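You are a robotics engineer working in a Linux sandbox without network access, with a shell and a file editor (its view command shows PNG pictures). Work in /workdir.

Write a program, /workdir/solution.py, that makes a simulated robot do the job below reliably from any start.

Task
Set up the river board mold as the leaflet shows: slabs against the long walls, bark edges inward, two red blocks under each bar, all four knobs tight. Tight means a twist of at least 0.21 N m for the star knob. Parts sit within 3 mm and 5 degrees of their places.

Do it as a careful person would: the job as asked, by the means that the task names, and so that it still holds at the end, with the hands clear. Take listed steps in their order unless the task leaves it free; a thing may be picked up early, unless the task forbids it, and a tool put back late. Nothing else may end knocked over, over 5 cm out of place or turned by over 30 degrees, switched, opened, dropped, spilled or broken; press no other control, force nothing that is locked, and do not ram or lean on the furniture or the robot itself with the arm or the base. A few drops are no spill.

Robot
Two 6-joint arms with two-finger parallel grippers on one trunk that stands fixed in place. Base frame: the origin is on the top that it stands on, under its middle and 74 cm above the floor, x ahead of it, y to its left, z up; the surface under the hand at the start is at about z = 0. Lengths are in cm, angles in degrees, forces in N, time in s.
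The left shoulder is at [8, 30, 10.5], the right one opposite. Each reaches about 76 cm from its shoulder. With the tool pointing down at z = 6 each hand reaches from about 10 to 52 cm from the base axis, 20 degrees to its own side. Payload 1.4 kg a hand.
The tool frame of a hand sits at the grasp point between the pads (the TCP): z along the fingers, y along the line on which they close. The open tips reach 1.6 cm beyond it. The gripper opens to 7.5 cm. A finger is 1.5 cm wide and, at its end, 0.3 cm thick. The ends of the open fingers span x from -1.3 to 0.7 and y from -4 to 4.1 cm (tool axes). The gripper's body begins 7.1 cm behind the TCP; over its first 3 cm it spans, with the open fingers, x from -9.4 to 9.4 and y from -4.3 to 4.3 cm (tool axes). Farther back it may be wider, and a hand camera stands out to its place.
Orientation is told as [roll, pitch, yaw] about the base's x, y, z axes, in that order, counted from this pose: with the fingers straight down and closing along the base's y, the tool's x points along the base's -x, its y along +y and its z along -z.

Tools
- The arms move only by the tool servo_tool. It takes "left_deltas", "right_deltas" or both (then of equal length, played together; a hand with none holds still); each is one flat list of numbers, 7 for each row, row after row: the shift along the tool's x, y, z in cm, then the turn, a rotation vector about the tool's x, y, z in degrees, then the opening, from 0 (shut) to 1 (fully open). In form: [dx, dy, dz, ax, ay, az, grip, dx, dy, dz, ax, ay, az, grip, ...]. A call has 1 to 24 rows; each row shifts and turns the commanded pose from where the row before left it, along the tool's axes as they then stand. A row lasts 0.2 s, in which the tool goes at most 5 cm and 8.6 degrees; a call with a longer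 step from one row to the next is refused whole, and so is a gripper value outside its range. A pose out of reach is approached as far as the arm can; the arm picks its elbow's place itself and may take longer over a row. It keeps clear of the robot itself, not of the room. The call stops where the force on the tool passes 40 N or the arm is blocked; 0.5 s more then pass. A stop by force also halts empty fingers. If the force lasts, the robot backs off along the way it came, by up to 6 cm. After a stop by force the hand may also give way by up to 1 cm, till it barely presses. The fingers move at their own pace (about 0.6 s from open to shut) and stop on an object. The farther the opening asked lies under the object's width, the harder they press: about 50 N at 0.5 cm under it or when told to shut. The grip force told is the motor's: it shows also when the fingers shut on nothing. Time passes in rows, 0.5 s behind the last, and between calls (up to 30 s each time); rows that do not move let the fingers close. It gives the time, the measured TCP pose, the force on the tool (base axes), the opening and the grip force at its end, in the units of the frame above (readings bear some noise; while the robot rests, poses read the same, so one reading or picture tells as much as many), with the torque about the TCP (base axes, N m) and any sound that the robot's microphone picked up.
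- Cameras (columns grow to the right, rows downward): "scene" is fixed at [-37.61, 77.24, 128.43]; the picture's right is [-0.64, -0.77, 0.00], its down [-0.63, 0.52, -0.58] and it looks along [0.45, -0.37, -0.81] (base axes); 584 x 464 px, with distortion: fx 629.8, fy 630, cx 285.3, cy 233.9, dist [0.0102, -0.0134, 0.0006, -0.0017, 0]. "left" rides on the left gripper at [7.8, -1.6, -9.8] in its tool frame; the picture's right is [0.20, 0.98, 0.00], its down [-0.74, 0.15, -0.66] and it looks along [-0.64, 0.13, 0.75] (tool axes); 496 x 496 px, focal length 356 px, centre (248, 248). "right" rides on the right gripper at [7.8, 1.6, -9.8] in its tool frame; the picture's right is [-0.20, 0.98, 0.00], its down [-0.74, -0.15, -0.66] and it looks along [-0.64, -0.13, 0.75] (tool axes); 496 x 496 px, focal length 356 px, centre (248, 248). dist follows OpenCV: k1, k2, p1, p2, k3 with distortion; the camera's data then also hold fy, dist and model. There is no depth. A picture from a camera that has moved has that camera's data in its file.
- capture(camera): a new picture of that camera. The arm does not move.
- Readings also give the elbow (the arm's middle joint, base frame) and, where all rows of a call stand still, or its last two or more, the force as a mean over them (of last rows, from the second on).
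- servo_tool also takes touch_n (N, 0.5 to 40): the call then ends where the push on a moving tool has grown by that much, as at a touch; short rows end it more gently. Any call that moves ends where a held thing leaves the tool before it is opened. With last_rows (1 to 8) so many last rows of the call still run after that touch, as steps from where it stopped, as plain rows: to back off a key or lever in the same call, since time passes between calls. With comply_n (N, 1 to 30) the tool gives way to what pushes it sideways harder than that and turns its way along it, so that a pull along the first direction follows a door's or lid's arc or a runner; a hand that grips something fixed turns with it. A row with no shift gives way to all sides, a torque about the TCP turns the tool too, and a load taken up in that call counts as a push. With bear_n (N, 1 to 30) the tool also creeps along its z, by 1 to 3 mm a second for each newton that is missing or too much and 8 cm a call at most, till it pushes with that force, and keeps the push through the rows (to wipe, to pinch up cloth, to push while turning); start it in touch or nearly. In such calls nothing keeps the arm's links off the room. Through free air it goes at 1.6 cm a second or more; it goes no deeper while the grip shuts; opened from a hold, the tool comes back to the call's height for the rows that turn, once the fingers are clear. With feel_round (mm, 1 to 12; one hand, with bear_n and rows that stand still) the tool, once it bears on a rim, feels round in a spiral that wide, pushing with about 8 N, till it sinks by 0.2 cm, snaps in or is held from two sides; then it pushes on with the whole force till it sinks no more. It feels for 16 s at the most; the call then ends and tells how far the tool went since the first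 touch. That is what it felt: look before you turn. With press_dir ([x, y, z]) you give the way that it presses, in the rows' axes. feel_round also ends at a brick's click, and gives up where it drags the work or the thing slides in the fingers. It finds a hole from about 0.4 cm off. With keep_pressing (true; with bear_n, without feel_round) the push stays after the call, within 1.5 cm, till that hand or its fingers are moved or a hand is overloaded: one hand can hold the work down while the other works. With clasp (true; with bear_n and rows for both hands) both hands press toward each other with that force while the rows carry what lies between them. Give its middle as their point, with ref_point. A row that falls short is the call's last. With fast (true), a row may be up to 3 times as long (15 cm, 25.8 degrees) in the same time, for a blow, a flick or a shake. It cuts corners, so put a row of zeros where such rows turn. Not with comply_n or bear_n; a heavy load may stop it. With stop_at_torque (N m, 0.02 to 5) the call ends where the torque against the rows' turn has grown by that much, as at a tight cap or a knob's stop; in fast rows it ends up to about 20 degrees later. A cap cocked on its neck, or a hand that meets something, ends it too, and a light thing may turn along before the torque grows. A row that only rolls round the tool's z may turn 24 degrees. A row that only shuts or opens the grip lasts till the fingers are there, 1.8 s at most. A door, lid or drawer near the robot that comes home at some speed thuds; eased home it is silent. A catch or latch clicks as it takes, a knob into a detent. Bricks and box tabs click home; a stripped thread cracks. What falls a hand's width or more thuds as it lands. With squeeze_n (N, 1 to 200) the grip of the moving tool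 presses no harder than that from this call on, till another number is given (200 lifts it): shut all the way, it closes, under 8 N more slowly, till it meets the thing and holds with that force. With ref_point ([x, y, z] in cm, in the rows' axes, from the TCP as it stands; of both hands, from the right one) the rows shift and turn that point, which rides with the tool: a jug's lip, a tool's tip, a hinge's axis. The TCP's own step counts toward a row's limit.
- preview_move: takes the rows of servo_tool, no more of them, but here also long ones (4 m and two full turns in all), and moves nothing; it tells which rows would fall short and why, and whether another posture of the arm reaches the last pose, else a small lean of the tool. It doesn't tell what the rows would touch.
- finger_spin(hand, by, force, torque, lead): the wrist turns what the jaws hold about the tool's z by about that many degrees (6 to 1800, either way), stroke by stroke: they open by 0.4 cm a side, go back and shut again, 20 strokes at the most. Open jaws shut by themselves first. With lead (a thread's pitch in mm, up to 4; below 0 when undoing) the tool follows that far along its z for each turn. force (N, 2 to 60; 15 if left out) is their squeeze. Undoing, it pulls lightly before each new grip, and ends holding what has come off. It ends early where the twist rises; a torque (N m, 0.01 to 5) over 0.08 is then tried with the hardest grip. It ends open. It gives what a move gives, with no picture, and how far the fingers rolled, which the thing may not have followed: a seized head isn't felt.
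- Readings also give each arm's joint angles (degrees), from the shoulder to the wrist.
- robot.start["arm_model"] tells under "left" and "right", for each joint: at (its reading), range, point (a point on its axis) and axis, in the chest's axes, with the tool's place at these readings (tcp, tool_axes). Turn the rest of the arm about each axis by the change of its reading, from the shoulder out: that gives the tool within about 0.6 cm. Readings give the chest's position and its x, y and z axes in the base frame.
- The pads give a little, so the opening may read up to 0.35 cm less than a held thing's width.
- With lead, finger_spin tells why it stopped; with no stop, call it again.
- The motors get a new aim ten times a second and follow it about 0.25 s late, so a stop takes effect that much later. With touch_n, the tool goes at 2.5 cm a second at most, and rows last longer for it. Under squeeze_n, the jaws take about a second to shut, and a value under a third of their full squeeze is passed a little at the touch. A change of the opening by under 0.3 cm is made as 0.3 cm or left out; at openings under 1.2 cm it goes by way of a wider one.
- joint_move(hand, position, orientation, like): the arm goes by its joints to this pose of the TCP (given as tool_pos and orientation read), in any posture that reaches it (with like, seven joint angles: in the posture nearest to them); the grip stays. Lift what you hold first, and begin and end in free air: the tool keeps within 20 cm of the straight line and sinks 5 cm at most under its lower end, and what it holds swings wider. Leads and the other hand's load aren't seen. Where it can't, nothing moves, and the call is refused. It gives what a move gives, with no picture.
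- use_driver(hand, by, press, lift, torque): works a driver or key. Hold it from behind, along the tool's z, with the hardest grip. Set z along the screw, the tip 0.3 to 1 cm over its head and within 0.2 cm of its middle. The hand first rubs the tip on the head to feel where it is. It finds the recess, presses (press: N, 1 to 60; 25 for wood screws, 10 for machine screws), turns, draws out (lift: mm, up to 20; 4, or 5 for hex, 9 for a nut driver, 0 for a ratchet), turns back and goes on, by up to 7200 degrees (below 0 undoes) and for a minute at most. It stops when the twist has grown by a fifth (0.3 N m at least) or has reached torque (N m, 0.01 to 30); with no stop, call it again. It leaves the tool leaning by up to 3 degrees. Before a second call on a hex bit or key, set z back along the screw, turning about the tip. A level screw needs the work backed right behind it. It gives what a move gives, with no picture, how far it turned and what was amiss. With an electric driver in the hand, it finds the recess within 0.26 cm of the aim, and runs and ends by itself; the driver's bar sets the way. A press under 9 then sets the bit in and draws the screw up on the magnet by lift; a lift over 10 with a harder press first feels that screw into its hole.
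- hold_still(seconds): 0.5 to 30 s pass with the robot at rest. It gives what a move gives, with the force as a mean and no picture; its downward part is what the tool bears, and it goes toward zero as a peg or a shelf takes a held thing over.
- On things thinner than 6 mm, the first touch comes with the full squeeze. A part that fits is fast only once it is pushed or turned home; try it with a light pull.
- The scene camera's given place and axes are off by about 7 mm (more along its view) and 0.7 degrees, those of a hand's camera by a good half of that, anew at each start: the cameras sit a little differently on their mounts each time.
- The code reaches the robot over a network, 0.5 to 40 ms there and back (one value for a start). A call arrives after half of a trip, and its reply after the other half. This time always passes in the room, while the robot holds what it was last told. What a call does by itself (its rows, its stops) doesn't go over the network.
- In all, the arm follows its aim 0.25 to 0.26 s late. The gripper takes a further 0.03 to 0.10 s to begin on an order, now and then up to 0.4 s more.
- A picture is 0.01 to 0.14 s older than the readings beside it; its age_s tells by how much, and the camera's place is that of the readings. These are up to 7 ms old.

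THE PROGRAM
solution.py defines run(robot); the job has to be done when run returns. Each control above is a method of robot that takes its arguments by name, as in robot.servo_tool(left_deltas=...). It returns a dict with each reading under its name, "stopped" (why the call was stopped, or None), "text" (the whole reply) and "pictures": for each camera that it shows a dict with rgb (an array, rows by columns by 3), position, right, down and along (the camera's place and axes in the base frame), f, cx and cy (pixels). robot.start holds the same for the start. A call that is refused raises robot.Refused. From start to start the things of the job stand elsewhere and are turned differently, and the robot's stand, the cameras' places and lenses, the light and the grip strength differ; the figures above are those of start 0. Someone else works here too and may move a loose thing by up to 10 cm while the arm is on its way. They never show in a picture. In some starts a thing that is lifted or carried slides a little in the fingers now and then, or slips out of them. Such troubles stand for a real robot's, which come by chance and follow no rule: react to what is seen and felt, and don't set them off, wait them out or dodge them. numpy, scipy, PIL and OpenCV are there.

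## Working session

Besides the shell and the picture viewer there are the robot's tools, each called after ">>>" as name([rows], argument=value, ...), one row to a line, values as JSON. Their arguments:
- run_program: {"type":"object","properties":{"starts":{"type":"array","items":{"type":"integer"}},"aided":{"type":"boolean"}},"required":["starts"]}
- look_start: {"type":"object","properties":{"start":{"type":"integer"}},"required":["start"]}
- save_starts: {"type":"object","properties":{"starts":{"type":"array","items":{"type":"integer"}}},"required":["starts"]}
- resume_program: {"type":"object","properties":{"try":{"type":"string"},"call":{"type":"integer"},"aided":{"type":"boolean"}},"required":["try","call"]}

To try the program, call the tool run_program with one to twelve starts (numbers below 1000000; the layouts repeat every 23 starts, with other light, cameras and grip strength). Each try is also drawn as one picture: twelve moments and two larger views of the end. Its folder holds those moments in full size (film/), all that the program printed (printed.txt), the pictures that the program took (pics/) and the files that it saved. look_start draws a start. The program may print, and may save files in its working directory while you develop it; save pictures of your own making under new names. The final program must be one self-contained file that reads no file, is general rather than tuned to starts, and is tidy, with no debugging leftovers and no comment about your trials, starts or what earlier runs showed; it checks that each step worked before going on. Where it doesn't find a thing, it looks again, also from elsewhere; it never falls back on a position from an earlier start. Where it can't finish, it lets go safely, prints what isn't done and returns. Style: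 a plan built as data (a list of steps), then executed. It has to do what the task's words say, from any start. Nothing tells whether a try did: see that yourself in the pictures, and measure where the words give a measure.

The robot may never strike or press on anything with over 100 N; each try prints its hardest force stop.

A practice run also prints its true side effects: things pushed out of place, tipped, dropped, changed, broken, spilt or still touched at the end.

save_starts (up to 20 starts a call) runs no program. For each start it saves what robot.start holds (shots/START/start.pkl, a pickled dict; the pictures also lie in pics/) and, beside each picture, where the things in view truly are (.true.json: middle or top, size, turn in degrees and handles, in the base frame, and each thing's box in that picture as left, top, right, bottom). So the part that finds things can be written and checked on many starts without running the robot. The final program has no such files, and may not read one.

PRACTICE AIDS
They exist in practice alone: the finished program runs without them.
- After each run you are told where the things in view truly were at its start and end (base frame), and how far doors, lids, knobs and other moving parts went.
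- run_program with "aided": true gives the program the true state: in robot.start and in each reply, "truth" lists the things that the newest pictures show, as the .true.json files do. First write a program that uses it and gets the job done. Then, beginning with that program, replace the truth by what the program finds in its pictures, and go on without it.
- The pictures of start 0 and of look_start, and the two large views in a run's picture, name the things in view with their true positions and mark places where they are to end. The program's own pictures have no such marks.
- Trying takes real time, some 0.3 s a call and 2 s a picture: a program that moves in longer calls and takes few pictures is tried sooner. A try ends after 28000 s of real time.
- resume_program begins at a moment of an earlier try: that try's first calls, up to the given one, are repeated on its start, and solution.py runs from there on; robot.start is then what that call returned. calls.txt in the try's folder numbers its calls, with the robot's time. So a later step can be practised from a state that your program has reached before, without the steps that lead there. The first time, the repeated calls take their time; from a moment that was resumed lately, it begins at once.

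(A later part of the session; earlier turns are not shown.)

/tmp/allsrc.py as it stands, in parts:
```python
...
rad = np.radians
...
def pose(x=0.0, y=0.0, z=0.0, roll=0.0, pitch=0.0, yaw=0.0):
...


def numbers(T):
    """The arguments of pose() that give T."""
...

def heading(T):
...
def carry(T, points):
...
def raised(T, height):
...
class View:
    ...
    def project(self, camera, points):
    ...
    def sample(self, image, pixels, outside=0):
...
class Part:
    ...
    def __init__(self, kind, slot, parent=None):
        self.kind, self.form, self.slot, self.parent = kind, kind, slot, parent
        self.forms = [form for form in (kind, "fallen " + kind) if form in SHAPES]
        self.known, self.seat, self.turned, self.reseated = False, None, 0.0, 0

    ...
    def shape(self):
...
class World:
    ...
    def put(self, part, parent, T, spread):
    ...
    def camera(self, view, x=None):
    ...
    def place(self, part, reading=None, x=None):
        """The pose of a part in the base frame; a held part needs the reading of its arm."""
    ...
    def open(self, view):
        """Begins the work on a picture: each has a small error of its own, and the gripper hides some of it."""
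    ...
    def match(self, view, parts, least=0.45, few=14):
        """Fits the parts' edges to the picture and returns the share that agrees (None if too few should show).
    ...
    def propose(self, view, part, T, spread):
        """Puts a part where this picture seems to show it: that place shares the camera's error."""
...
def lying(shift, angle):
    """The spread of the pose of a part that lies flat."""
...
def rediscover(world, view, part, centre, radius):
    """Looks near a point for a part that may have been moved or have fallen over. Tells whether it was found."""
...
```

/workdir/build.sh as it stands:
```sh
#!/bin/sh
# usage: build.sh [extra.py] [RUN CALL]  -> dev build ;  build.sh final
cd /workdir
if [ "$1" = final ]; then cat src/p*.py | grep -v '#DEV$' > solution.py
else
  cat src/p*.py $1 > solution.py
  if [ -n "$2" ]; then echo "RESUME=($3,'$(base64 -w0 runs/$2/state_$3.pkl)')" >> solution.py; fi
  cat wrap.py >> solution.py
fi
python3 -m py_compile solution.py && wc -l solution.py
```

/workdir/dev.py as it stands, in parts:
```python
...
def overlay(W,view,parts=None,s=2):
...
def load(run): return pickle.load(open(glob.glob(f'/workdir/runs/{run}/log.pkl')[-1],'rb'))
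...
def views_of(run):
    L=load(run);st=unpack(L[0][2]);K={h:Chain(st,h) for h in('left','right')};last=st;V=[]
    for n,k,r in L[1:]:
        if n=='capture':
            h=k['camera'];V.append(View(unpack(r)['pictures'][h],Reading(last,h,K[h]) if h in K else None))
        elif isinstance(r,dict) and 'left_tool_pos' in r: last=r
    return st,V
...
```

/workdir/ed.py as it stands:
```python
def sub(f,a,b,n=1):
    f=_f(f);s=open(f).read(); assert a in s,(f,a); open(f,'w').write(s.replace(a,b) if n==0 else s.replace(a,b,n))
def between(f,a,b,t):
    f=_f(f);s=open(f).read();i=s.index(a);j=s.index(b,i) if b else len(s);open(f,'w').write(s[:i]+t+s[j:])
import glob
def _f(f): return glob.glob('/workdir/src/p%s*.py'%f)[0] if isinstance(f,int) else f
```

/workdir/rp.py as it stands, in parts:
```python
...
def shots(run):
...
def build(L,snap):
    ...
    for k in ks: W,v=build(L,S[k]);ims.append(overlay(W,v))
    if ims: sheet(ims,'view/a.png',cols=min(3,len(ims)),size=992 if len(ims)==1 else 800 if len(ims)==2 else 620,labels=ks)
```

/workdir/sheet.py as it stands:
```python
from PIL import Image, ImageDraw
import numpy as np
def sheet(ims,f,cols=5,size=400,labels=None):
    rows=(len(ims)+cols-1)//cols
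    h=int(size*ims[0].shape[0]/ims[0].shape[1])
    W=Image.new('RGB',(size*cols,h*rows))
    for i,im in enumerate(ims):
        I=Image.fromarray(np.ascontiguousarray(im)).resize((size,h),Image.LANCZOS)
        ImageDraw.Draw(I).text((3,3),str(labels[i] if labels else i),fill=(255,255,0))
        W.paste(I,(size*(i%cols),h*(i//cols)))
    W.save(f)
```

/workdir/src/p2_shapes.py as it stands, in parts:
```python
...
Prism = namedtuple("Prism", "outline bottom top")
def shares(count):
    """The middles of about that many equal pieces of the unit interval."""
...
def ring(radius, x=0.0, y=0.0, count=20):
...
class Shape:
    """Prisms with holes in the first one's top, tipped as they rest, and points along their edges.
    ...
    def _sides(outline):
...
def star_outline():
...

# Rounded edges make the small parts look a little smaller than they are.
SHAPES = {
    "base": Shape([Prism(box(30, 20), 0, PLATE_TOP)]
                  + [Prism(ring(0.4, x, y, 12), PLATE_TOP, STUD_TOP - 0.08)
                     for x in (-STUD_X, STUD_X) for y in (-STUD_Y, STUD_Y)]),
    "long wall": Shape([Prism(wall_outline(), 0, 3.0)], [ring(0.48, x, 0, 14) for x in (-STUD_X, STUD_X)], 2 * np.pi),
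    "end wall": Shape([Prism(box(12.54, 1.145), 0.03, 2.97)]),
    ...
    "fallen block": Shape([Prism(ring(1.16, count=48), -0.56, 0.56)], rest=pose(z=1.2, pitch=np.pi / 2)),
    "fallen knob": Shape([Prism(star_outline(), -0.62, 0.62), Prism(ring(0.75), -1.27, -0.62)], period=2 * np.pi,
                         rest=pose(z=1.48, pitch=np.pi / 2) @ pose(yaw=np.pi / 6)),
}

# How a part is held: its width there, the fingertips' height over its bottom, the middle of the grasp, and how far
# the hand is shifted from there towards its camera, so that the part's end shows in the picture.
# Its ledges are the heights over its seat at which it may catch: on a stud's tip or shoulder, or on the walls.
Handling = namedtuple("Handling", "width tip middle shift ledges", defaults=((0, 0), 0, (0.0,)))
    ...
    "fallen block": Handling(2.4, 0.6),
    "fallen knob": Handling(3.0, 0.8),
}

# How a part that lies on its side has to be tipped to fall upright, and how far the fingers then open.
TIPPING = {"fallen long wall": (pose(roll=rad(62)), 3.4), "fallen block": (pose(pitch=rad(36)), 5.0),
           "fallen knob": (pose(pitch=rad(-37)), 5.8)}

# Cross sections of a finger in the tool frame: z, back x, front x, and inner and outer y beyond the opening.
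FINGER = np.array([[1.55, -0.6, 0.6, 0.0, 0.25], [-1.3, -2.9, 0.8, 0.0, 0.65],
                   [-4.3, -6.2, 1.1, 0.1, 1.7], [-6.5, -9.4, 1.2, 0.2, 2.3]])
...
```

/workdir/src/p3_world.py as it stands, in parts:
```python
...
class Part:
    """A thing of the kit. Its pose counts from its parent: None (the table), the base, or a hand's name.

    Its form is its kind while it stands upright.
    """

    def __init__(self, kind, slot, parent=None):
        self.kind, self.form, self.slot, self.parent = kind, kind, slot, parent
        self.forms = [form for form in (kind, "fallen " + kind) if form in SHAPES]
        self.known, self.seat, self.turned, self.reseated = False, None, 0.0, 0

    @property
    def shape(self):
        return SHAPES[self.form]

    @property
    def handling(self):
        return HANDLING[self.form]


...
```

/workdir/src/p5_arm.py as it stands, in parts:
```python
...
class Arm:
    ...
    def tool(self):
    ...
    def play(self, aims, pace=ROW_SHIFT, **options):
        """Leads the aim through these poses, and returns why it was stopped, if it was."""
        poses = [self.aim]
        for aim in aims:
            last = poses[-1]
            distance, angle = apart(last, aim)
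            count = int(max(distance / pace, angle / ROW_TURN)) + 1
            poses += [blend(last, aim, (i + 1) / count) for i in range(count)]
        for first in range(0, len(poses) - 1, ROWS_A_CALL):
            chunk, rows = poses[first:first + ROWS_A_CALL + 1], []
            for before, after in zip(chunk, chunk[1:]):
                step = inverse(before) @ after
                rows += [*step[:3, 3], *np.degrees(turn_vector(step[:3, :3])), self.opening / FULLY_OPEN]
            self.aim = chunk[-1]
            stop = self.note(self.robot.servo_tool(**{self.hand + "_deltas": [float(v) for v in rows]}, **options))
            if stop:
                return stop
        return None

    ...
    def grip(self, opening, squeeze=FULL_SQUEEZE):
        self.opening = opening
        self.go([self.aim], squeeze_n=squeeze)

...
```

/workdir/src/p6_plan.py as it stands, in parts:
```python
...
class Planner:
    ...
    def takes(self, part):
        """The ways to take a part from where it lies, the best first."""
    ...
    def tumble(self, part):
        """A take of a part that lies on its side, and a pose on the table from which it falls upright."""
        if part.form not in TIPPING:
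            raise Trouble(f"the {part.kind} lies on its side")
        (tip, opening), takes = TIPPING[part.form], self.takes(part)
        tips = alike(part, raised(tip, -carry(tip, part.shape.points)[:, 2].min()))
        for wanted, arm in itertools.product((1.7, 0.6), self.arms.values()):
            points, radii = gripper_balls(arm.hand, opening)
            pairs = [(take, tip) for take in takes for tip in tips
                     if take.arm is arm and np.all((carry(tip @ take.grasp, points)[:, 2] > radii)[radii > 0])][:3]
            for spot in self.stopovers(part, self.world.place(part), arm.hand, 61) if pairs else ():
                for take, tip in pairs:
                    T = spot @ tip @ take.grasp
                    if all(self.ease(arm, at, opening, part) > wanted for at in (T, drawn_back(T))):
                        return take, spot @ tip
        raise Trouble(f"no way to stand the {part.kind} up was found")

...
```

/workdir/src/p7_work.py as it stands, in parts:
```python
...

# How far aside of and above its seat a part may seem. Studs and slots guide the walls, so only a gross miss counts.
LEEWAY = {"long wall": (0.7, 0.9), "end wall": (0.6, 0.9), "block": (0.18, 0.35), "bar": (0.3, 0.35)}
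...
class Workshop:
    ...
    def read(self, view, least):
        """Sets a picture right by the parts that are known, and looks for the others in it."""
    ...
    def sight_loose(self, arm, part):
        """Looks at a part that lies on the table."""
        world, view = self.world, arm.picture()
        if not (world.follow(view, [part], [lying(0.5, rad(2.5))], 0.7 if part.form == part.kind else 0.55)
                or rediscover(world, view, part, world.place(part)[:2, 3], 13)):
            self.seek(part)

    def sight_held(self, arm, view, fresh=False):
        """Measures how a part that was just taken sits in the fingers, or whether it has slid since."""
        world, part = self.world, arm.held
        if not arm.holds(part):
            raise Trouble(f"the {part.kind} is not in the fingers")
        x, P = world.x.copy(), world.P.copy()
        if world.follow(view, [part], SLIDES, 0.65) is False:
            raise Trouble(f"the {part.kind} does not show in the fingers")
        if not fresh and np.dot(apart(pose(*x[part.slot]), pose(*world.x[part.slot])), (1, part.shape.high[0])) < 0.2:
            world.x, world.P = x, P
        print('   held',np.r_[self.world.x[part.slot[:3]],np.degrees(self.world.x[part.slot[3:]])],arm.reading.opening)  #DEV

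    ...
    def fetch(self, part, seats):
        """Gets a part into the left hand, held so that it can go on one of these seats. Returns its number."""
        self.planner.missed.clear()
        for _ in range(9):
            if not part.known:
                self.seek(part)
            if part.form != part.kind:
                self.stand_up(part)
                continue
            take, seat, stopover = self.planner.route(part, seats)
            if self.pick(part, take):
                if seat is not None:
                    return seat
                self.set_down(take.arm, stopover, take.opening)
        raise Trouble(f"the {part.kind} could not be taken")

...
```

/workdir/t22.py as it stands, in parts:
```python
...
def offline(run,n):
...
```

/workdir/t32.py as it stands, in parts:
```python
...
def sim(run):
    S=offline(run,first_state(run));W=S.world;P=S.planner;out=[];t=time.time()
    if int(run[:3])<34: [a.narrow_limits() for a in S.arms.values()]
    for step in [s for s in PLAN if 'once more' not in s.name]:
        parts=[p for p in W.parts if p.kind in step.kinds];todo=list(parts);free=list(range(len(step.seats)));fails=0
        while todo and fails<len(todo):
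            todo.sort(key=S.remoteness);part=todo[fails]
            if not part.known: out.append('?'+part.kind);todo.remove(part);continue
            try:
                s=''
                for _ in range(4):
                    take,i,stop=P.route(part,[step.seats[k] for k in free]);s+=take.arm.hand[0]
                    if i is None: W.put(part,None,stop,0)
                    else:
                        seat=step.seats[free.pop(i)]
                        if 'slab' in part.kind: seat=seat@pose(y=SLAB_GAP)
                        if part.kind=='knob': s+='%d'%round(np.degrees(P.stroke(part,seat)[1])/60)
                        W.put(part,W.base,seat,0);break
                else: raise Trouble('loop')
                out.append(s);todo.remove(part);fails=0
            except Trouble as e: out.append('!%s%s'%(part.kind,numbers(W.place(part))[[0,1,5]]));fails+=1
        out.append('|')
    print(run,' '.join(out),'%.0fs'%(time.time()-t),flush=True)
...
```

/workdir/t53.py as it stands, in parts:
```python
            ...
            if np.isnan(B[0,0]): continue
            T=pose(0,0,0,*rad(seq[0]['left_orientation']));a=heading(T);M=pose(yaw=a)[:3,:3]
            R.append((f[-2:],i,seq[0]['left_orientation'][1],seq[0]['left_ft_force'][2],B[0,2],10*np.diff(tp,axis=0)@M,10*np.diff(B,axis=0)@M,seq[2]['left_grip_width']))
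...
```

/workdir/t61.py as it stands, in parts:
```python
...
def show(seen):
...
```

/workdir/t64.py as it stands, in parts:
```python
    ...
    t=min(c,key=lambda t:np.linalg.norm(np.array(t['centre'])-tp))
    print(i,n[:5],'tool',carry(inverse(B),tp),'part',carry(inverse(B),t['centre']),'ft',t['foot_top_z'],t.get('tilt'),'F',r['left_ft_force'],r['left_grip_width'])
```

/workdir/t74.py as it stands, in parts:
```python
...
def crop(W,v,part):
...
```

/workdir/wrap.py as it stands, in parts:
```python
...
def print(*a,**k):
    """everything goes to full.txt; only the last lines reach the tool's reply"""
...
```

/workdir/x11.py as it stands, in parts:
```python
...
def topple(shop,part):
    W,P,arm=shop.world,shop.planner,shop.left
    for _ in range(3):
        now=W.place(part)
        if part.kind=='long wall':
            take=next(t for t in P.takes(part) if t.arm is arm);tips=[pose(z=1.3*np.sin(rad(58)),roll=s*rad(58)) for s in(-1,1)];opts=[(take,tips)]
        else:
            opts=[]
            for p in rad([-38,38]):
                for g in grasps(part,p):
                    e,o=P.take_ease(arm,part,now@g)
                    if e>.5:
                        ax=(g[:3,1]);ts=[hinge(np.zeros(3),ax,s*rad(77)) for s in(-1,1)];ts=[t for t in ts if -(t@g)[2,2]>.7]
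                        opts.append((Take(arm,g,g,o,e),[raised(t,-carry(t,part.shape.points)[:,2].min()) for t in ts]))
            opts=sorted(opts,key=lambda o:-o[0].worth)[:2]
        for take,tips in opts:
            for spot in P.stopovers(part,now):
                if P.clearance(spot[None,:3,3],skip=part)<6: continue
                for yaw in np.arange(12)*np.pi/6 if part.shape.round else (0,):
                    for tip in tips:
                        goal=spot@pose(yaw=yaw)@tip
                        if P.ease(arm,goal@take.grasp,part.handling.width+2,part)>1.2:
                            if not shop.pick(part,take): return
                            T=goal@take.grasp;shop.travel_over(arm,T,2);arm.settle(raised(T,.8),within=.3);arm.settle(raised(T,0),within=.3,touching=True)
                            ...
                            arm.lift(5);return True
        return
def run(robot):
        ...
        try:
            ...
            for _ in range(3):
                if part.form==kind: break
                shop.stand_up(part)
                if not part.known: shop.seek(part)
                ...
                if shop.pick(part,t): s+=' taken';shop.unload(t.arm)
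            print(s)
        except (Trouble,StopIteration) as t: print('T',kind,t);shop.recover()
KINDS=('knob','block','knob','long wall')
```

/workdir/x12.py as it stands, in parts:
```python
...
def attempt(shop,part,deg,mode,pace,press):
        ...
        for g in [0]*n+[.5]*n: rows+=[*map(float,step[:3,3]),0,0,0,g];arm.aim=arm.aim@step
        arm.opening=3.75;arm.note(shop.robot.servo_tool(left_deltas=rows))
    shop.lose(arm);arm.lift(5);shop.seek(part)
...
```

```bash
cd /workdir && for r in 040_start3 040_start6; do echo $r; grep -E "pick.*knob|held|tipped|MISSED|SLID|checkpoint|^[a-zT]" runs/$r/full.txt | cut -c1-130 | grep -v "^survey"; done; cat > t76.py <<'E'
from dev import *
run,kind=sys.argv[1:3];L=load(run)
for i,(n,k,r) in enumerate(L):
    if n=='servo_tool' and k.get('squeeze_n')==4 and 'left_deltas' in k and k['left_deltas'][-1]>0.7:
        out=[]
        for j in (i-2,i,i+1,i+2):
            r=L[j][2];T=r.get('truth') or [];T=T['things'] if isinstance(T,dict) else T
            c=sorted([t for t in T if kind in t['name']],key=lambda t:np.linalg.norm(np.subtract(t['centre'],r['left_tool_pos'])))[:1]
            out+=[(t['centre'][2],t.get('tilt',0)) for t in c]
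        print(i,L[i][2]['left_orientation'],L[i-2][2]['left_grip_width'],out)
E
python3 t76.py 040_start3 knob; python3 t76.py 040_start6 knob
```

```text
040_start3
 pick knob left [ 5.9 -8.7  0.2] moved 0.18 0.5
   held [  1.    0.   -1.9  -0.  -37.6   0.7] 2.86
 == checkpoint 90 knob t=193
 pick fallen knob left [ 11.9 -11.   -0. ] moved 0.15 0.1
   held [  0.4  -0.   -2.4   0.1 -14.8  -0.1] 2.76
 tipped [ 0.   0.  -0.1  0.   0.   0. ] [ 81.8  31.9  84.3  46.4 106.9  50.1] [-0.5  1.7  2.9]
T knob no way to stand the knob up was found
   held [ -0.9  -0.1  -1.8  33.8 -18.2 114.3] 2.16
 == checkpoint 269 block t=634
   held [   0.2   -0.    -2.4   -0.1    1.5 -178.6] 2.23
 tipped [ 0.1  0.2 -0.1 -0.   0.  -0. ] [ 59.9  -4.9 135.2  29.5  60.2 -57.4] [0.5 0.4 2.8]
   held [  0.2   0.   -2.    0.9  -1.6 -30. ] 2.22
blo fall/94 > bloc/180 taken
 pick knob left [ 7.5 74.2  0. ] moved 0.16 0.2
   held [-0.7  0.  -2.3 -0.3 36.8  0.2] 2.86
 == checkpoint 334 knob t=761
 pick fallen knob left [ 7.8 60.1  2.6] moved 0.02 0.6
 pick fallen knob left [ 7.7 60.1  2.6] moved 0.14 1.8
   held [  0.3  -0.   -2.2  -0.2 -15.9   0.6] 2.76
 tipped [ 0.1 -0.2  0.1 -0.   0.   0. ] [-77.7   3.5 122.6  44.1 112.1  68.4] [1.  0.5 6. ]
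 pick knob left [11.1 57.7  0.6] moved 0.14 0.4
   held [  -0.    -0.    -2.     0.5    0.2 -119.2] 2.83
kno fall/90 > fall/90 > knob/0 taken
long wall no topple
calls 382 pics 95 real 837 robot 783
040_start6
 pick knob left [21.  -8.8  0.4] moved 0.13 0.2
   held [  -0.7    0.1   -2.3    0.4  -37.3 -179.8] 2.86
 == checkpoint 82 knob t=162
 pick fallen knob left [20.2 -8.6  0.5] moved 0.07 179.6
 pick fallen knob left [20.4 -8.5  0.5] moved 0.22 1.0
 pick fallen knob left [20.1 -8.3  0.6] moved 0.33 3.5
   held [ 0.2  0.  -2.4 -0.9 -7.1 -0.3] 2.8
 tipped [-0.  -0.  -0.1 -0.  -0.   0. ] [ 74.8  25.9  95.   48.5 115.9  73.5] [-0.6  0.6  3.1]
 pick knob left [19.9 -7.5  0.1] moved 0.06 0.5
   held [ 0.2 -0.  -2.  -0.4 -1.   0.5] 2.86
kno fall/90 > fall/90 > fall/90 > knob/0 taken
   held [-0.7 -0.  -1.8  0.1 38.5 -0. ] 2.16
 == checkpoint 159 block t=309
   held [   0.2    0.1   -2.2    0.4    1.  -180. ] 2.24
 tipped [ 0.  -0.2 -0.  -0.   0.  -0. ] [ 58.4   7.7 121.9  50.3  52.3 -92.1] [ 1.8 -2.8  1.3]
   held [  0.1   0.   -2.1   0.3  -1.3 -30. ] 2.21
blo fall/94 > bloc/180 taken
 pick knob left [17.6 -5.5  0. ] moved 0.03 0.4
   held [ -0.5   0.   -2.2  33.6 -17.3 114.4] 2.97
 == checkpoint 231 knob t=451
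 pick fallen knob left [20.4 -8.5  0.5] moved 0.15 2.1
   held [ 0.   0.  -2.4 -1.5  1.1  0.9] 2.77
 tipped [-0.2  0.   0.   0.   0.  -0. ] [ 78.3  23.8 100.2  42.4 123.2  68.9] [ 0.  -0.3  1.1]
 pick knob left [21.6 -7.6  0.2] moved 0.03 0.9
kno fall/90 > knob/45
   held [-0.1  0.  -2.3 -0.1  0.3  0.1] 2.55
 == checkpoint 298 long wall t=589
   held [ 0.   0.  -3.  -0.2  0.1 -0.2] 2.94
 tipped [-0.2  0.1 -0.1 -0.   0.  -0. ] [-69.   46.4  82.1  28.5 149.7 -22.6] [ 0.3 -0.8  0.3]
   held [-0.4  0.  -2.5 -0.3 12.2  0. ] 2.55
lon fall/90 > long/0 taken
calls 341 pics 65 real 677 robot 628
108 [-3.4, -23.8, -28.4] 2.76 [(1.3, 52), (1.2, 45), (1.2, 45), (1.2, 45)]
360 [-1.7, -24.4, 148.6] 2.76 [(1.3, 54), (1.0, 0), (1.0, 0), (1.0, 0)]
113 [-3.5, -27.6, 2.1] 2.77 [(1.4, 60), (1.0, 0), (1.0, 0), (1.0, 0)]
137 [-3.2, 1.5, 0.5] 2.86 [(1.0, 2), (1.0, 0), (1.0, 0), (1.0, 0)]
251 [-1.9, -36.1, -4.8] 2.77 [(1.3, 52), (1.2, 45), (1.2, 45), (1.2, 45)]Traceback (most recent call last):
  File "/workdir/t76.py", line 7, in <module>
    r=L[j][2];T=r.get('truth') or [];T=T['things'] if isinstance(T,dict) else T
      ~^^^
IndexError: list index out of range
```

```bash
cd /workdir && python3 - <<'E'
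from ed import *
between(2,'    "fallen knob": Shape(','}\n\n# How a part is held','''    "fallen knob": tipped_knob(1.48, rad(90)),
    "tilted knob": tipped_knob(1.45, rad(45)),
''')
sub(2,'''# Rounded edges make''','''def tipped_knob(height, angle):
    """A knob that rests on two lobes of its star, with the hub on the side of -x."""
    return Shape([Prism(star_outline(), -0.62, 0.62), Prism(ring(0.75), -1.27, -0.62)], period=2 * np.pi,
                 rest=pose(z=height, pitch=angle) @ pose(yaw=np.pi / 6))


# Rounded edges make''')
sub(2,'''    "fallen knob": Handling(3.0, 0.8),
''','''    "fallen knob": Handling(3.0, 0.8),
    "tilted knob": Handling(3.0, 0.6),
''')
sub(2,'''"fallen knob": (pose(pitch=rad(-37)), 5.8)}''','''"fallen knob": (pose(pitch=rad(-37)), 5.8), "tilted knob": (pose(pitch=rad(-34)), 5.8)}''')
sub(3,'''[form for form in (kind, "fallen " + kind) if form in SHAPES]''','''[form for form in SHAPES if form.endswith(kind)]''')
E
cat > t78.py <<'E'
from rp import *
import dev
out=[];dev.print=lambda *a,**k: out.append('%s%.2f'%(a[1][0],a[2])) if 'choose' in a[0] else 0
ims=[]
for run in('040_start3','040_start6','037_start1'):
    L,S=shots(run);n=0
    for k in range(22,len(S)):
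        T=L[S[k][0]][2].get('truth');T=T['things'] if isinstance(T,dict) else T
        c=[t for t in T if 'knob' in t['name'] and 40<t.get('tilt',0)<50]
        if not c: continue
        W,v=build(L,S[k]);ctr=np.array(c[0]['centre'][:2])
        if v.sample(v.clear,v.project(W.camera(v),np.array([[[*ctr,1.]]])))[0,0]==0: continue
        part=min((p for p in W.parts if p.kind=='knob'),key=lambda p:np.linalg.norm(W.place(p,v.reading)[:2,3]-ctr));part.known=False;out.clear()
        ok=rediscover(W,v,part,ctr,4);n+=1
        if n<14: print(run,k,ctr,'d%.0f'%np.linalg.norm(W.camera(v)[:3,3]-[*ctr,0]),ok and (part.form,numbers(W.place(part))[[0,1,5]]),*out[:10])
        if ok and len(ims)<10 and n<7:
            from t74 import crop;ims.append(crop(W,v,part))
sheet(ims,'view/a.png',cols=5,size=260)
from t22 import offline
S=offline('040_start3',90);W=S.world;p=next(p for p in W.parts if p.form=='fallen knob')
for p.form in('fallen knob','tilted knob'):
  for yaw in np.arange(8)*np.pi/4:
    W.put(p,None,pose(14.6,-13.5,yaw=yaw),0);ts=S.planner.takes(p);t0=time.time()
    try: t,g=S.planner.tumble(p);r=t.arm.hand
    except Trouble: r='NONE'
    print(p.form[0],round(np.degrees(yaw)),len(ts),r,'%.0fs'%(time.time()-t0),end='; ')
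E
timeout 550 python3 t78.py | sed 's/array//g'
```

```text
040_start3 31 [ 14.6 -13.5] d41 False k0.38 k0.57 f0.67 f0.51 t0.49 t0.55
040_start3 32 [ 14.6 -13.5] d40 False k0.54 k0.61 f0.68 f0.63
040_start3 33 [ 14.6 -13.5] d40 ('knob', ([ 14.48, -13.66,   0.69])) k0.62 k0.71 f0.39 f0.40 t0.59 t0.64
040_start3 35 [ 14.6 -13.5] d42 False k0.46 k0.60 f0.53 f0.46
040_start3 45 [ 14.6 -13.5] d43 False k0.52 k0.56 f0.70 f0.65 t0.53 t0.48
040_start3 46 [ 14.6 -13.5] d40 False k0.59 k0.53 f0.36 f0.39 t0.59 t0.50
040_start3 47 [ 14.6 -13.5] d42 False k0.63 k0.59 f0.61 f0.50 t0.50 t0.37
040_start3 49 [ 14.6 -13.5] d43 False k0.42 k0.50 f0.52 f0.45
040_start3 53 [ 14.6 -13.5] d47 ('fallen knob', ([ 14.08, -13.71,  -2.91])) f0.59 f0.71
040_start6 51 [20.9 -7.8] d41 False k0.52 k0.53 f0.55 f0.55 f0.45 f0.49
040_start6 52 [20.9 -7.8] d40 False k0.59 k0.57 f0.61 f0.60 t0.50 t0.69
040_start6 53 [20.9 -7.8] d42 False k0.67 k0.63 f0.65 f0.63
040_start6 54 [20.9 -7.8] d18 False f0.39 f0.44
040_start6 55 [20.9 -7.8] d41 False k0.46 k0.58 f0.56 f0.51
040_start6 56 [20.9 -7.8] d43 False k0.68 k0.57 f0.62 f0.61
037_start1 34 [19.8 69.2] d42 ('knob', ([19.6 , 69.02,  0.52])) k0.48 k0.70 f0.57 f0.59 t0.58 t0.52
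037_start1 35 [19.8 69.2] d42 False k0.52 k0.57 f0.48 f0.59
037_start1 36 [19.8 69.2] d42 False k0.40 k0.59 f0.52 f0.62 t0.53 t0.63
037_start1 37 [19.8 69.2] d46 ('fallen knob', ([20.52, 68.79,  2.19])) k0.56 k0.59 f0.71 f0.62
037_start1 38 [19.8 69.2] d45 False k0.39 k0.55 f0.67 f0.53
037_start1 39 [19.8 69.2] d48 False k0.64 k0.65 f0.50 f0.63
037_start1 44 [19.8 69.2] d42 ('knob', ([19.77, 69.24,  0.47])) k0.42 k0.74 f0.57 f0.52 t0.63 t0.65
037_start1 47 [19.8 69.2] d43 False k0.54 k0.69 f0.56 f0.69 t0.57 t0.64
037_start1 48 [19.8 69.2] d42 False k0.53 k0.60 f0.53 f0.52 t0.55 t0.64
037_start1 49 [19.8 69.2] d25 False k0.29 k0.47 f0.39 f0.37
037_start1 51 [19.8 69.2] d42 ('fallen knob', ([20.34, 68.85,  2.84])) k0.52 k0.63 f0.48 f0.72
037_start1 54 [19.8 69.2] d42 False k0.48 k0.64 f0.59 f0.58
037_start1 57 [19.8 69.2] d41 False k0.50 k0.60 f0.50 f0.60
f 0 14 left 0s; f 45 11 left 1s; f 90 9 left 1s; f 135 13 left 0s; f 180 14 left 0s; f 225 11 left 0s; f 270 9 left 0s; f 315 13 left 0s; t 0 15 left 0s; t 45 10 left 1s; t 90 9 left 0s; t 135 13 left 0s; t 180 15 left 0s; t 225 10 left 0s; t 270 9 left 0s; t 315 13 left 0s; 
```

```bash
cd /workdir && python3 - <<'E'
from ed import *
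between(2,'    "fallen knob": tipped_knob(','}\n\n# How a part is held','''    "fallen knob": Shape([Prism(star_outline(), -0.62, 0.62), Prism(ring(0.75), -1.27, -0.62)], period=2 * np.pi,
                         rest=pose(z=1.48, pitch=np.pi / 2) @ pose(yaw=np.pi / 6)),
''')
between(2,'def tipped_knob','# Rounded edges make','')
sub(2,'''    "tilted knob": Handling(3.0, 0.6),
''','')
between(2,'# How a part that lies on its side','# Cross sections','''# How a part that lies on its side has to be tipped to fall upright, and how far the fingers then open.
# The knob needs some swing, or it stays leaning on its hub.
TIPPING = {"fallen long wall": (pose(roll=rad(62)), 3.4), "fallen block": (pose(pitch=rad(36)), 5.0),
           "fallen knob": (pose(z=0.45, pitch=rad(-32)), 5.8)}

''')
sub(6,"raised(tip, -carry(tip, part.shape.points)[:, 2].min())","raised(tip, -np.min(part.shape.points @ tip[2, :3]))")
sub(3,'''[form for form in SHAPES if form.endswith(kind)]''','''[form for form in (kind, "fallen " + kind) if form in SHAPES]''')
s=open('x11.py').read()
s=s.replace("KINDS=('knob','block','knob','long wall')","KINDS=('knob',)*4")
s=s.replace("for _ in range(3):\n                if part.form==kind","for _ in range(4):\n                if part.form==kind")
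s=s[:s.index("            if part.form==kind:\n                t,i,stop")]+s[s.index("            print(s)"):]
open('x11.py','w').write(s)
E
./build.sh x11.py
```

```text
1937 solution.py
```

>>> run_program(starts=[6,10], aided=true)

```text
start 6: the program ran to its end; ended at 571 s after 269 calls; force stops 0; side effects: none; picture: runs/041_start6/film.png
truly, at the start (base frame, cm): mold base middle [28.8, 30.8, 3.8], turned 179.0 degrees; long white wall middle [36.5, 51.0, 1.5], turned -1.0 degrees; yellow end wall middle [17.5, 64.9, 1.5], turned -67.0 degrees; clamp bar middle [36.9, 63.0, 0.5], turned 79.0 degrees; long white wall middle [35.0, 56.5, 1.5], turned 0.0 degrees; yellow end wall middle [43.5, 73.6, 1.5], turned -84.0 degrees; clamp bar middle [35.0, -5.4, 0.5], turned -90.0 degrees; dark walnut slab middle [31.5, 11.4, 0.9], turned 169.0 degrees; pale maple slab middle [38.6, 2.5, 0.9], turned 174.0 degrees; red block middle [10.4, -11.2, 0.6], turned 24.0 degrees; red block middle [33.0, -14.6, 0.6], turned -88.0 degrees; red block middle [23.6, -0.8, 0.6], turned -168.0 degrees; red block middle [52.5, -5.3, 0.6], turned -71.0 degrees; star knob middle [32.4, 69.4, 1.0], turned 162.0 degrees; star knob middle [20.4, -9.2, 1.0], turned -7.0 degrees; star knob middle [26.8, -15.6, 1.0], turned 123.0 degrees
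truly, at the end (base frame, cm): mold base middle [28.8, 30.8, 3.8], turned 179.0 degrees; long white wall middle [36.5, 51.0, 1.5], turned -1.0 degrees; yellow end wall middle [17.5, 64.9, 1.5], turned -67.0 degrees; clamp bar middle [36.9, 63.0, 0.5], turned 79.0 degrees; long white wall middle [35.0, 56.5, 1.5], turned 0.0 degrees; yellow end wall middle [43.5, 73.6, 1.5], turned -84.0 degrees; dark walnut slab middle [31.5, 11.4, 0.9], turned 169.0 degrees; pale maple slab middle [38.6, 2.5, 0.9], turned 174.0 degrees; red block middle [10.4, -11.2, 0.6], turned 24.0 degrees; red block middle [33.0, -14.6, 0.6], turned -88.0 degrees; red block middle [23.6, -0.8, 0.6], turned -168.0 degrees; red block middle [52.5, -5.3, 0.6], turned -71.0 degrees; star knob middle [14.5, 57.0, 1.0], turned 81.0 degrees; star knob middle [10.7, 66.9, 1.4], turned -90.0 degrees; yellow paint jar middle [28.0, -32.0, 5.1], turned -112.0 degrees; green paint jar middle [43.0, -30.0, 5.1], turned -96.0 degrees
survey 17 [-0.5 -0.   0.4  1.   1.6 -1.1] | kno fall/90 > fall/90 > fall/90 > fall/90 > fall/90 | T knob the knob does not show in the fingers | kno fall/90 > fall/90 > fall/90 > knob/0 | kno fall/90 > knob/0 | calls 270 pics 64 real 632 robot 584

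start 10: the program ran to its end; ended at 462 s after 238 calls; force stops 0; side effects: none; picture: runs/041_start10/film.png
truly, at the start (base frame, cm): mold base middle [32.5, 29.2, 3.8], turned -162.0 degrees; long white wall middle [33.3, 50.1, 1.5], turned 0.0 degrees; yellow end wall middle [12.6, 65.8, 1.5], turned -36.0 degrees; clamp bar middle [32.4, 63.5, 0.5], turned -89.0 degrees; long white wall middle [32.1, 57.3, 1.5], turned 4.0 degrees; yellow end wall middle [37.0, 71.8, 1.5], turned -63.0 degrees; clamp bar middle [43.3, -3.5, 0.5], turned -91.0 degrees; dark walnut slab middle [36.5, 9.2, 0.9], turned 180.0 degrees; pale maple slab middle [35.1, 2.5, 0.9], turned -179.0 degrees; red block middle [19.5, -1.0, 0.6], turned 142.0 degrees; red block middle [25.6, -6.6, 0.6], turned -114.0 degrees; red block middle [37.4, -11.5, 0.6], turned 102.0 degrees; red block middle [47.1, -9.9, 0.6], turned -108.0 degrees; star knob middle [21.3, 73.2, 1.0], turned -96.0 degrees; star knob middle [14.4, 77.7, 1.0], turned 118.0 degrees; star knob middle [22.5, -17.2, 1.0], turned 156.0 degrees
truly, at the end (base frame, cm): mold base middle [32.5, 29.2, 3.8], turned -162.0 degrees; long white wall middle [33.3, 50.1, 1.5], turned 0.0 degrees; yellow end wall middle [12.6, 65.8, 1.5], turned -36.0 degrees; clamp bar middle [32.4, 63.5, 0.5], turned -89.0 degrees; long white wall middle [32.1, 57.3, 1.5], turned 4.0 degrees; yellow end wall middle [37.0, 71.8, 1.5], turned -63.0 degrees; clamp bar middle [43.3, -3.5, 0.5], turned -91.0 degrees; dark walnut slab middle [36.5, 9.2, 0.9], turned 180.0 degrees; pale maple slab middle [35.0, 2.7, 0.9], turned 179.0 degrees; red block middle [19.5, -1.0, 0.6], turned 142.0 degrees; red block middle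 [25.8, -7.4, 0.6], turned -104.0 degrees; red block middle [37.4, -11.5, 0.6], turned 102.0 degrees; star knob middle [22.7, 6.1, 1.0], turned -97.0 degrees; star knob middle [5.5, 70.1, 1.4], turned 121.0 degrees; star knob middle [22.5, -17.2, 1.0], turned 156.0 degrees; star knob middle [17.6, -9.0, 1.0], turned 112.0 degrees
survey 17 [ 0.4 -0.5  0.2  2.1  0.5  0.5] | kno fall/90 > knob/0 | kno knob/180 | kno fall/90 > fall/90 > fall/90 > fall/90 > fall/90 | kno fall/? > knob/? | calls 239 pics 56 real 536 robot 499
```

```bash
cd /workdir && for r in 041_start6 041_start10; do echo $r; grep -E "pick.*fallen|follow knob.* 0.5$|tipped|MISSED|SLID|checkpoint|^[a-zT]" runs/$r/full.txt | cut -c1-70 | grep -v "^survey" | tr '\n' ';' | sed 's/  */ /g; s/==/\n==/g'; echo; python3 t76.py $r knob 2>/dev/null; done
```

```text
041_start6
 follow knob 0.82 0.5; 
== checkpoint 74 knob t=142; follow knob 0.53 0.5; pick fallen knob left [20.4 -8.3 0.5] moved 0.24 1.9; follow knob 0.43 0.5; pick fallen knob left [20.2 -8.5 0.5] moved 0.27 0.7; follow knob 0.41 0.5; pick fallen knob left [20.2 -8.4 -2.7] moved 0.04 179.9; follow knob 0.44 0.5; pick fallen knob left [20.2 -8.4 0.5] moved 0.04 179.7;kno fall/90 > fall/90 > fall/90 > fall/90 > fall/90; follow knob 0.92 0.5; 
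== checkpoint 128 knob t=299; follow knob 0.5 0.5; pick fallen knob left [ 8.7 70.7 -3.1] moved 0.02 0.2; follow knob 0.58 0.5; pick fallen knob left [ 8.6 70.6 -3.1] moved 0.12 0.1;T knob the knob does not show in the fingers; follow knob 0.01 0.5; follow knob 0.95 0.5; 
== checkpoint 194 knob t=434; follow knob 0.49 0.5; pick fallen knob left [12.3 54.8 2.6] moved 0.07 0.1; follow knob 0.52 0.5; pick fallen knob left [12.4 54.8 2.6] moved 0.06 0.2; follow knob 0.57 0.5; pick fallen knob left [12.2 54.7 2.7] moved 0.19 4.1; tipped [-0. 0.1 -0.2 -0. 0. 0. ] [-64.1 -3.4 131. 47.8 122.7;kno fall/90 > fall/90 > fall/90 > knob/0; follow knob 0.92 0.5; 
== checkpoint 244 knob t=528; follow knob 0.78 0.5; pick fallen knob left [12.6 55.2 2.6] moved 0.20 1.2; tipped [-0.1 -0. -0.1 0. -0. -0. ] [-64.8 6.2 120.8 49.4 123.3;kno fall/90 > knob/0;calls 270 pics 64 real 632 robot 584;
151 [-2.8, 0.5, -179.0] 2.77 [(1.4, 90), (1.4, 90), (1.4, 90), (1.4, 90)]
219 [-1.4, -32.9, 149.9] 2.74 [(1.5, 57), (1.0, 0), (1.0, 0), (1.0, 0)]
261 [-0.1, -33.4, 149.5] 2.77 [(1.7, 56), (1.0, 0), (1.0, 0), (1.0, 0)]
041_start10
 follow knob 0.0 0.5; follow knob 0.75 0.5; 
== checkpoint 81 knob t=147; follow knob 0.67 0.5; pick fallen knob left [ 4.5 69.7 -2.6] moved 0.11 2.0; tipped [ 0. -0.1 -0. 0. 0. 0. ] [-76.3 44.8 68.3 65.7 109.9;kno fall/90 > knob/0; follow knob 0.82 0.5; 
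== checkpoint 124 knob t=214;kno knob/180; follow knob 0.47 0.5; follow knob 0.79 0.5; 
== checkpoint 160 knob t=292; follow knob 0.41 0.5; pick fallen knob left [ 4.4 70. -2.6] moved 0.01 0.1; follow knob 0.45 0.5; pick fallen knob left [ 4.4 70.1 -2.6] moved 0.05 0.7; follow knob 0.44 0.5; pick fallen knob left [ 4.4 70. -2.6] moved 0.04 0.4; follow knob 0.44 0.5; pick fallen knob left [ 4.4 70.1 -2.6] moved 0.03 0.8;kno fall/90 > fall/90 > fall/90 > fall/90 > fall/90; follow knob 0.55 0.5; follow knob 0.69 0.5; follow knob 0.74 0.5; 
== checkpoint 218 knob t=435; follow knob 0.83 0.5; pick fallen knob left [16.5 -9.8 0.5] moved 0.17 1.3; tipped [-0. 0. -0. -0. 0. 0.] [ 80.2 28.1 92.1 50.8 121.2 76.7;kno fall/? > knob/?;calls 239 pics 56 real 536 robot 499;
95 [5.9, 19.0, 1.0] 2.78 [(1.9, 58), (1.0, 0), (1.0, 0), (1.0, 0)]
234 [-2.0, -32.4, -0.4] 2.78 [(1.0, 0), (1.0, 0), (1.0, 0), (1.0, 0)]
```

```bash
cd /workdir && cat > t79.py <<'E'
from rp import *
from t74 import crop
import dev;dev.print=lambda *a,**k:0
def outline_only():
    def _rim(self, outline, z, index, face):
        return [([*(start + share * side), z], along, front, back, index)
                for start, side, length, along, normal in zip(outline, *self._sides(outline))
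                for share in shares(length / 0.45) for front, back in ((face, normal), (normal, face))]
    old=Shape._rim;Shape._rim=_rim
    s=Shape([Prism(star_outline(), -0.62, 0.62), Prism(ring(0.75), -1.27, -0.62)], period=2 * np.pi,rest=pose(z=1.48, pitch=np.pi / 2) @ pose(yaw=np.pi / 6))
    Shape._rim=old;return s
A,B=SHAPES['fallen knob'],outline_only()
ims=[];R=[]
for run in('040_start3','040_start6','041_start6','041_start10'):
    L,S=shots(run);n=0
    for k in range(22,len(S)):
        T=L[S[k][0]][2].get('truth');T=T['things'] if isinstance(T,dict) else T
        c=[t for t in T if 'knob' in t['name'] and 80<t.get('tilt',0)<100 and t['centre'][2]<1.6]
        if not c: continue
        W,v=build(L,S[k]);ctr=np.array(c[0]['centre'][:2]);d=np.linalg.norm(W.camera(v)[:3,3]-[*ctr,0])
        if v.sample(v.clear,v.project(W.camera(v),np.array([[[*ctr,1.]]])))[0,0]==0: continue
        part=min((p for p in W.parts if p.kind=='knob'),key=lambda p:np.linalg.norm(W.place(p,v.reading)[:2,3]-ctr));part.form='fallen knob'
        yaw=rad(c[0]['yaw']);out=[]
        for s in(A,B):
            SHAPES['fallen knob']=s
            for flip in(0,np.pi):
                x,P=W.x.copy(),W.P.copy();T0=W.place(part) if part.parent is None else pose(*ctr)
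                if np.linalg.norm(T0[:2,3]-ctr)>1.5 or not part.known: T0=None;break
                W.propose(v,part,T0@pose(yaw=flip),lying(.5,rad(5)));out.append(W.match(v,[part],0.2) or 0)
                if flip==0 and d<22 and n<2: ims.append(crop(W,v,part))
                W.x,W.P=x,P
        n+=d<22
        if out: print(run[4:],k,'d%.0f'%d,'yaw %.0f est %.0f'%(c[0]['yaw'],np.degrees(heading(T0))),np.array(out))
sheet(ims,'view/a.png',cols=6,size=260)
E
timeout 550 python3 t79.py
```

```text
start3 28 d40 yaw -91 est -0 [0.86 0.7  0.83 0.76]
start3 29 d19 yaw -91 est -0 [0.67 0.53 0.67 0.41]
start3 87 d38 yaw -122 est 147 [0.89 0.66 0.86 0.66]
start3 89 d38 yaw -122 est 148 [0.9  0.66 0.9  0.66]
start3 90 d19 yaw -122 est 150 [0.58 0.46 0.62 0.49]
start6 29 d41 yaw 118 est 28 [0.89 0.85 0.98 0.93]
start6 31 d42 yaw 118 est 29 [0.89 0.84 1.   0.81]
start6 32 d19 yaw 118 est 33 [0.61 0.56 0.62 0.47]
start6 48 d41 yaw -66 est 24 [0.81 0.7  0.93 0.69]
start6 49 d18 yaw -66 est 26 [0.8  0.7  0.79 0.75]
start6 25 d42 yaw 117 est 27 [0.91 0.77 1.   0.83]
start6 27 d42 yaw 117 est 29 [0.89 0.82 1.   0.9 ]
start6 29 d41 yaw 117 est 28 [0.92 0.84 1.   0.9 ]
start6 31 d41 yaw 117 est -152 [0.89 0.89 0.99 1.  ]
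start6 33 d41 yaw 117 est 28 [0.92 0.84 0.98 0.87]
start6 36 d41 yaw -90 est -179 [0.88 0.76 0.89 0.76]
start6 38 d41 yaw -90 est -179 [0.9  0.77 0.89 0.73]
start6 39 d19 yaw -90 est -179 [0.53 0.52 0.48 0.5 ]
start6 48 d40 yaw -122 est 149 [0.82 0.73 0.92 0.8 ]
start6 50 d39 yaw -122 est 149 [0.79 0.73 0.95 0.87]
start6 52 d39 yaw -122 est 149 [0.74 0.64 0.83 0.81]
start6 53 d19 yaw -122 est 153 [0.67 0.55 0.71 0.57]
start6 54 d23 yaw -90 est -180 [0.69 0.48 0.71 0.36]
start6 55 d40 yaw -90 est -180 [0.85 0.85 0.85 0.77]
start6 56 d25 yaw -90 est -180 [0.64 0.45 0.74 0.51]
start6 57 d25 yaw -90 est -180 [0.7  0.43 0.72 0.46]
start6 59 d40 yaw 59 est 149 [0.95 0.8  1.   0.8 ]
start6 60 d18 yaw 59 est 150 [0.8  0.74 0.84 0.82]
start6 61 d23 yaw -90 est -180 [0.59 0.45 0.63 0.52]
start6 62 d40 yaw -90 est -180 [0.85 0.88 0.85 0.89]
start6 63 d44 yaw -90 est -180 [0.81 0.74 0.78 0.66]
start10 26 d41 yaw -59 est -149 [0.96 0.65 1.   0.65]
start10 27 d19 yaw -59 est -147 [0.68 0.52 0.81 0.52]
start10 37 d41 yaw 121 est -148 [0.86 0.48 0.89 0.48]
start10 39 d41 yaw 121 est -148 [0.84 0.57 0.89 0.57]
start10 41 d41 yaw 121 est -148 [0.88 0.62 0.89 0.62]
start10 43 d41 yaw 121 est -148 [0.87 0.58 0.89 0.58]
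start10 45 d41 yaw 121 est -149 [0.89 0.62 0.89 0.59]
```

View /workdir/view/a.png

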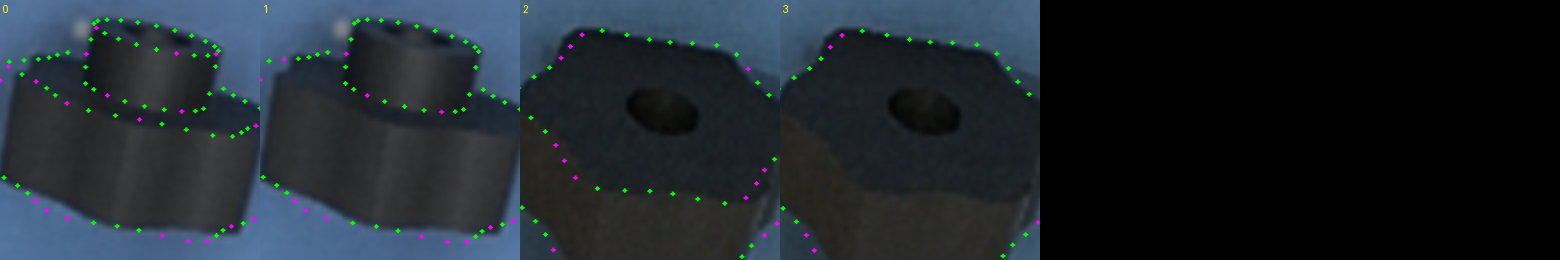

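```bash
cd /workdir && cat > t80.py <<'E'
from rp import *
import dev;dev.print=lambda *a,**k:0
ims=[]
for run,ks in(('041_start6',(23,53,60)),('041_start10',(27,)),('040_start3',(23,29))):
    L,S=shots(run)
    for k in ks:
        W,v=build(L,S[k]);t=W.tool(v.reading)[:3,3]
        part=min((p for p in W.parts if p.kind=='knob' and p.parent is None),key=lambda p:np.linalg.norm(W.place(p)[:3,3]-t))
        v.rgb=(255*(v.rgb/255.)**.6).astype('uint8')
        im=overlay(W,v,[part],s=4);c=(v.project(W.camera(v),W.place(part)[:3,3]+[0,0,1.3])*4).astype(int)
        im=np.pad(im,((300,300),(300,300),(0,0)));ims.append(im[c[1]+100:c[1]+500,c[0]+100:c[0]+500])
sheet(ims,'view/a.png',cols=3,size=400)
E
python3 t80.py
```

```text
(no output)
```

View /workdir/view/a.png

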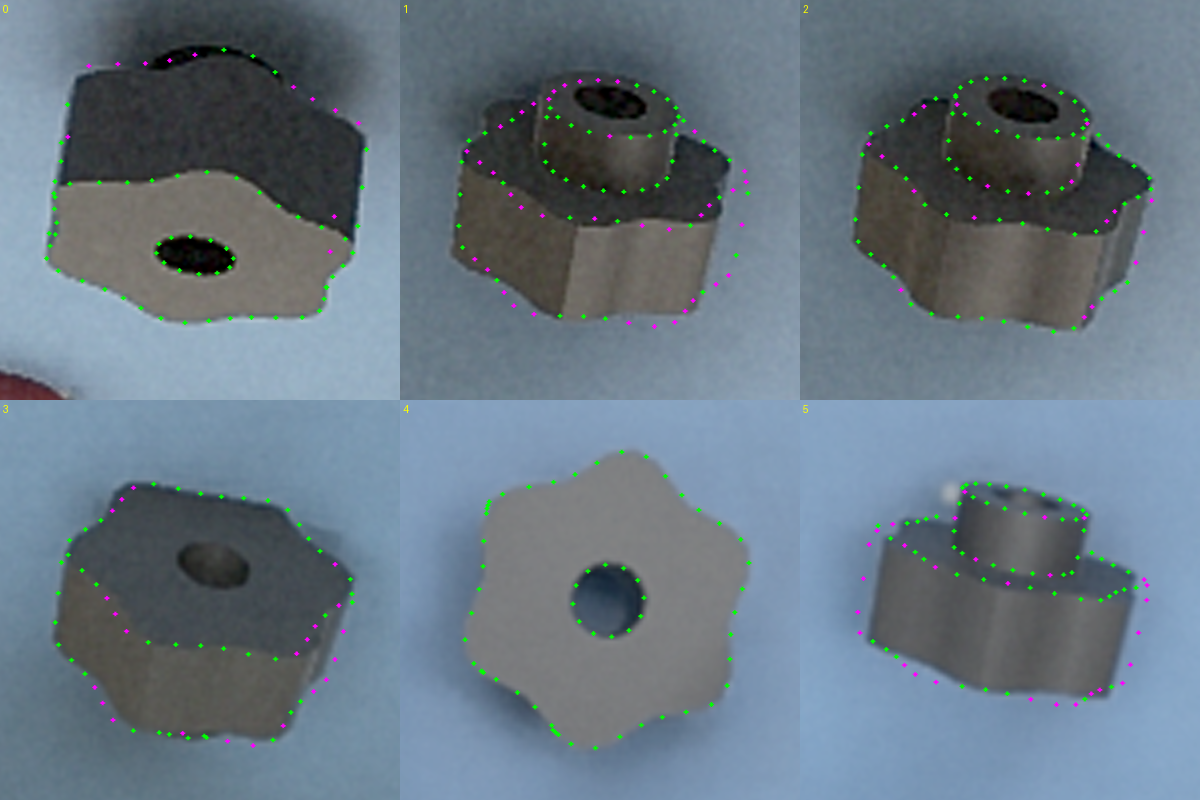

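```bash
cd /workdir && python3 - <<'E'
from ed import *
sub(3,'''    @property
    def shape(self):''','''    @property
    def upright(self):
        return self.form == self.kind

    @property
    def shape(self):''')
sub(7,"0.7 if part.form == part.kind else 0.55","0.7 if part.upright else FALLEN_FIT")
sub(7,"SLIDES, 0.65) is False","SLIDES, 0.65 if part.upright else FALLEN_FIT) is False")
sub(7,"            if part.form != part.kind:","            if not part.upright:")
sub(7,"# How far aside of and above","""# The share of its edges that a fallen part has to show. It is low, as a knob may come to rest on any of its lobes.
FALLEN_FIT = 0.35

# How far aside of and above""")
E
./build.sh
```

```text
1894 solution.py
```

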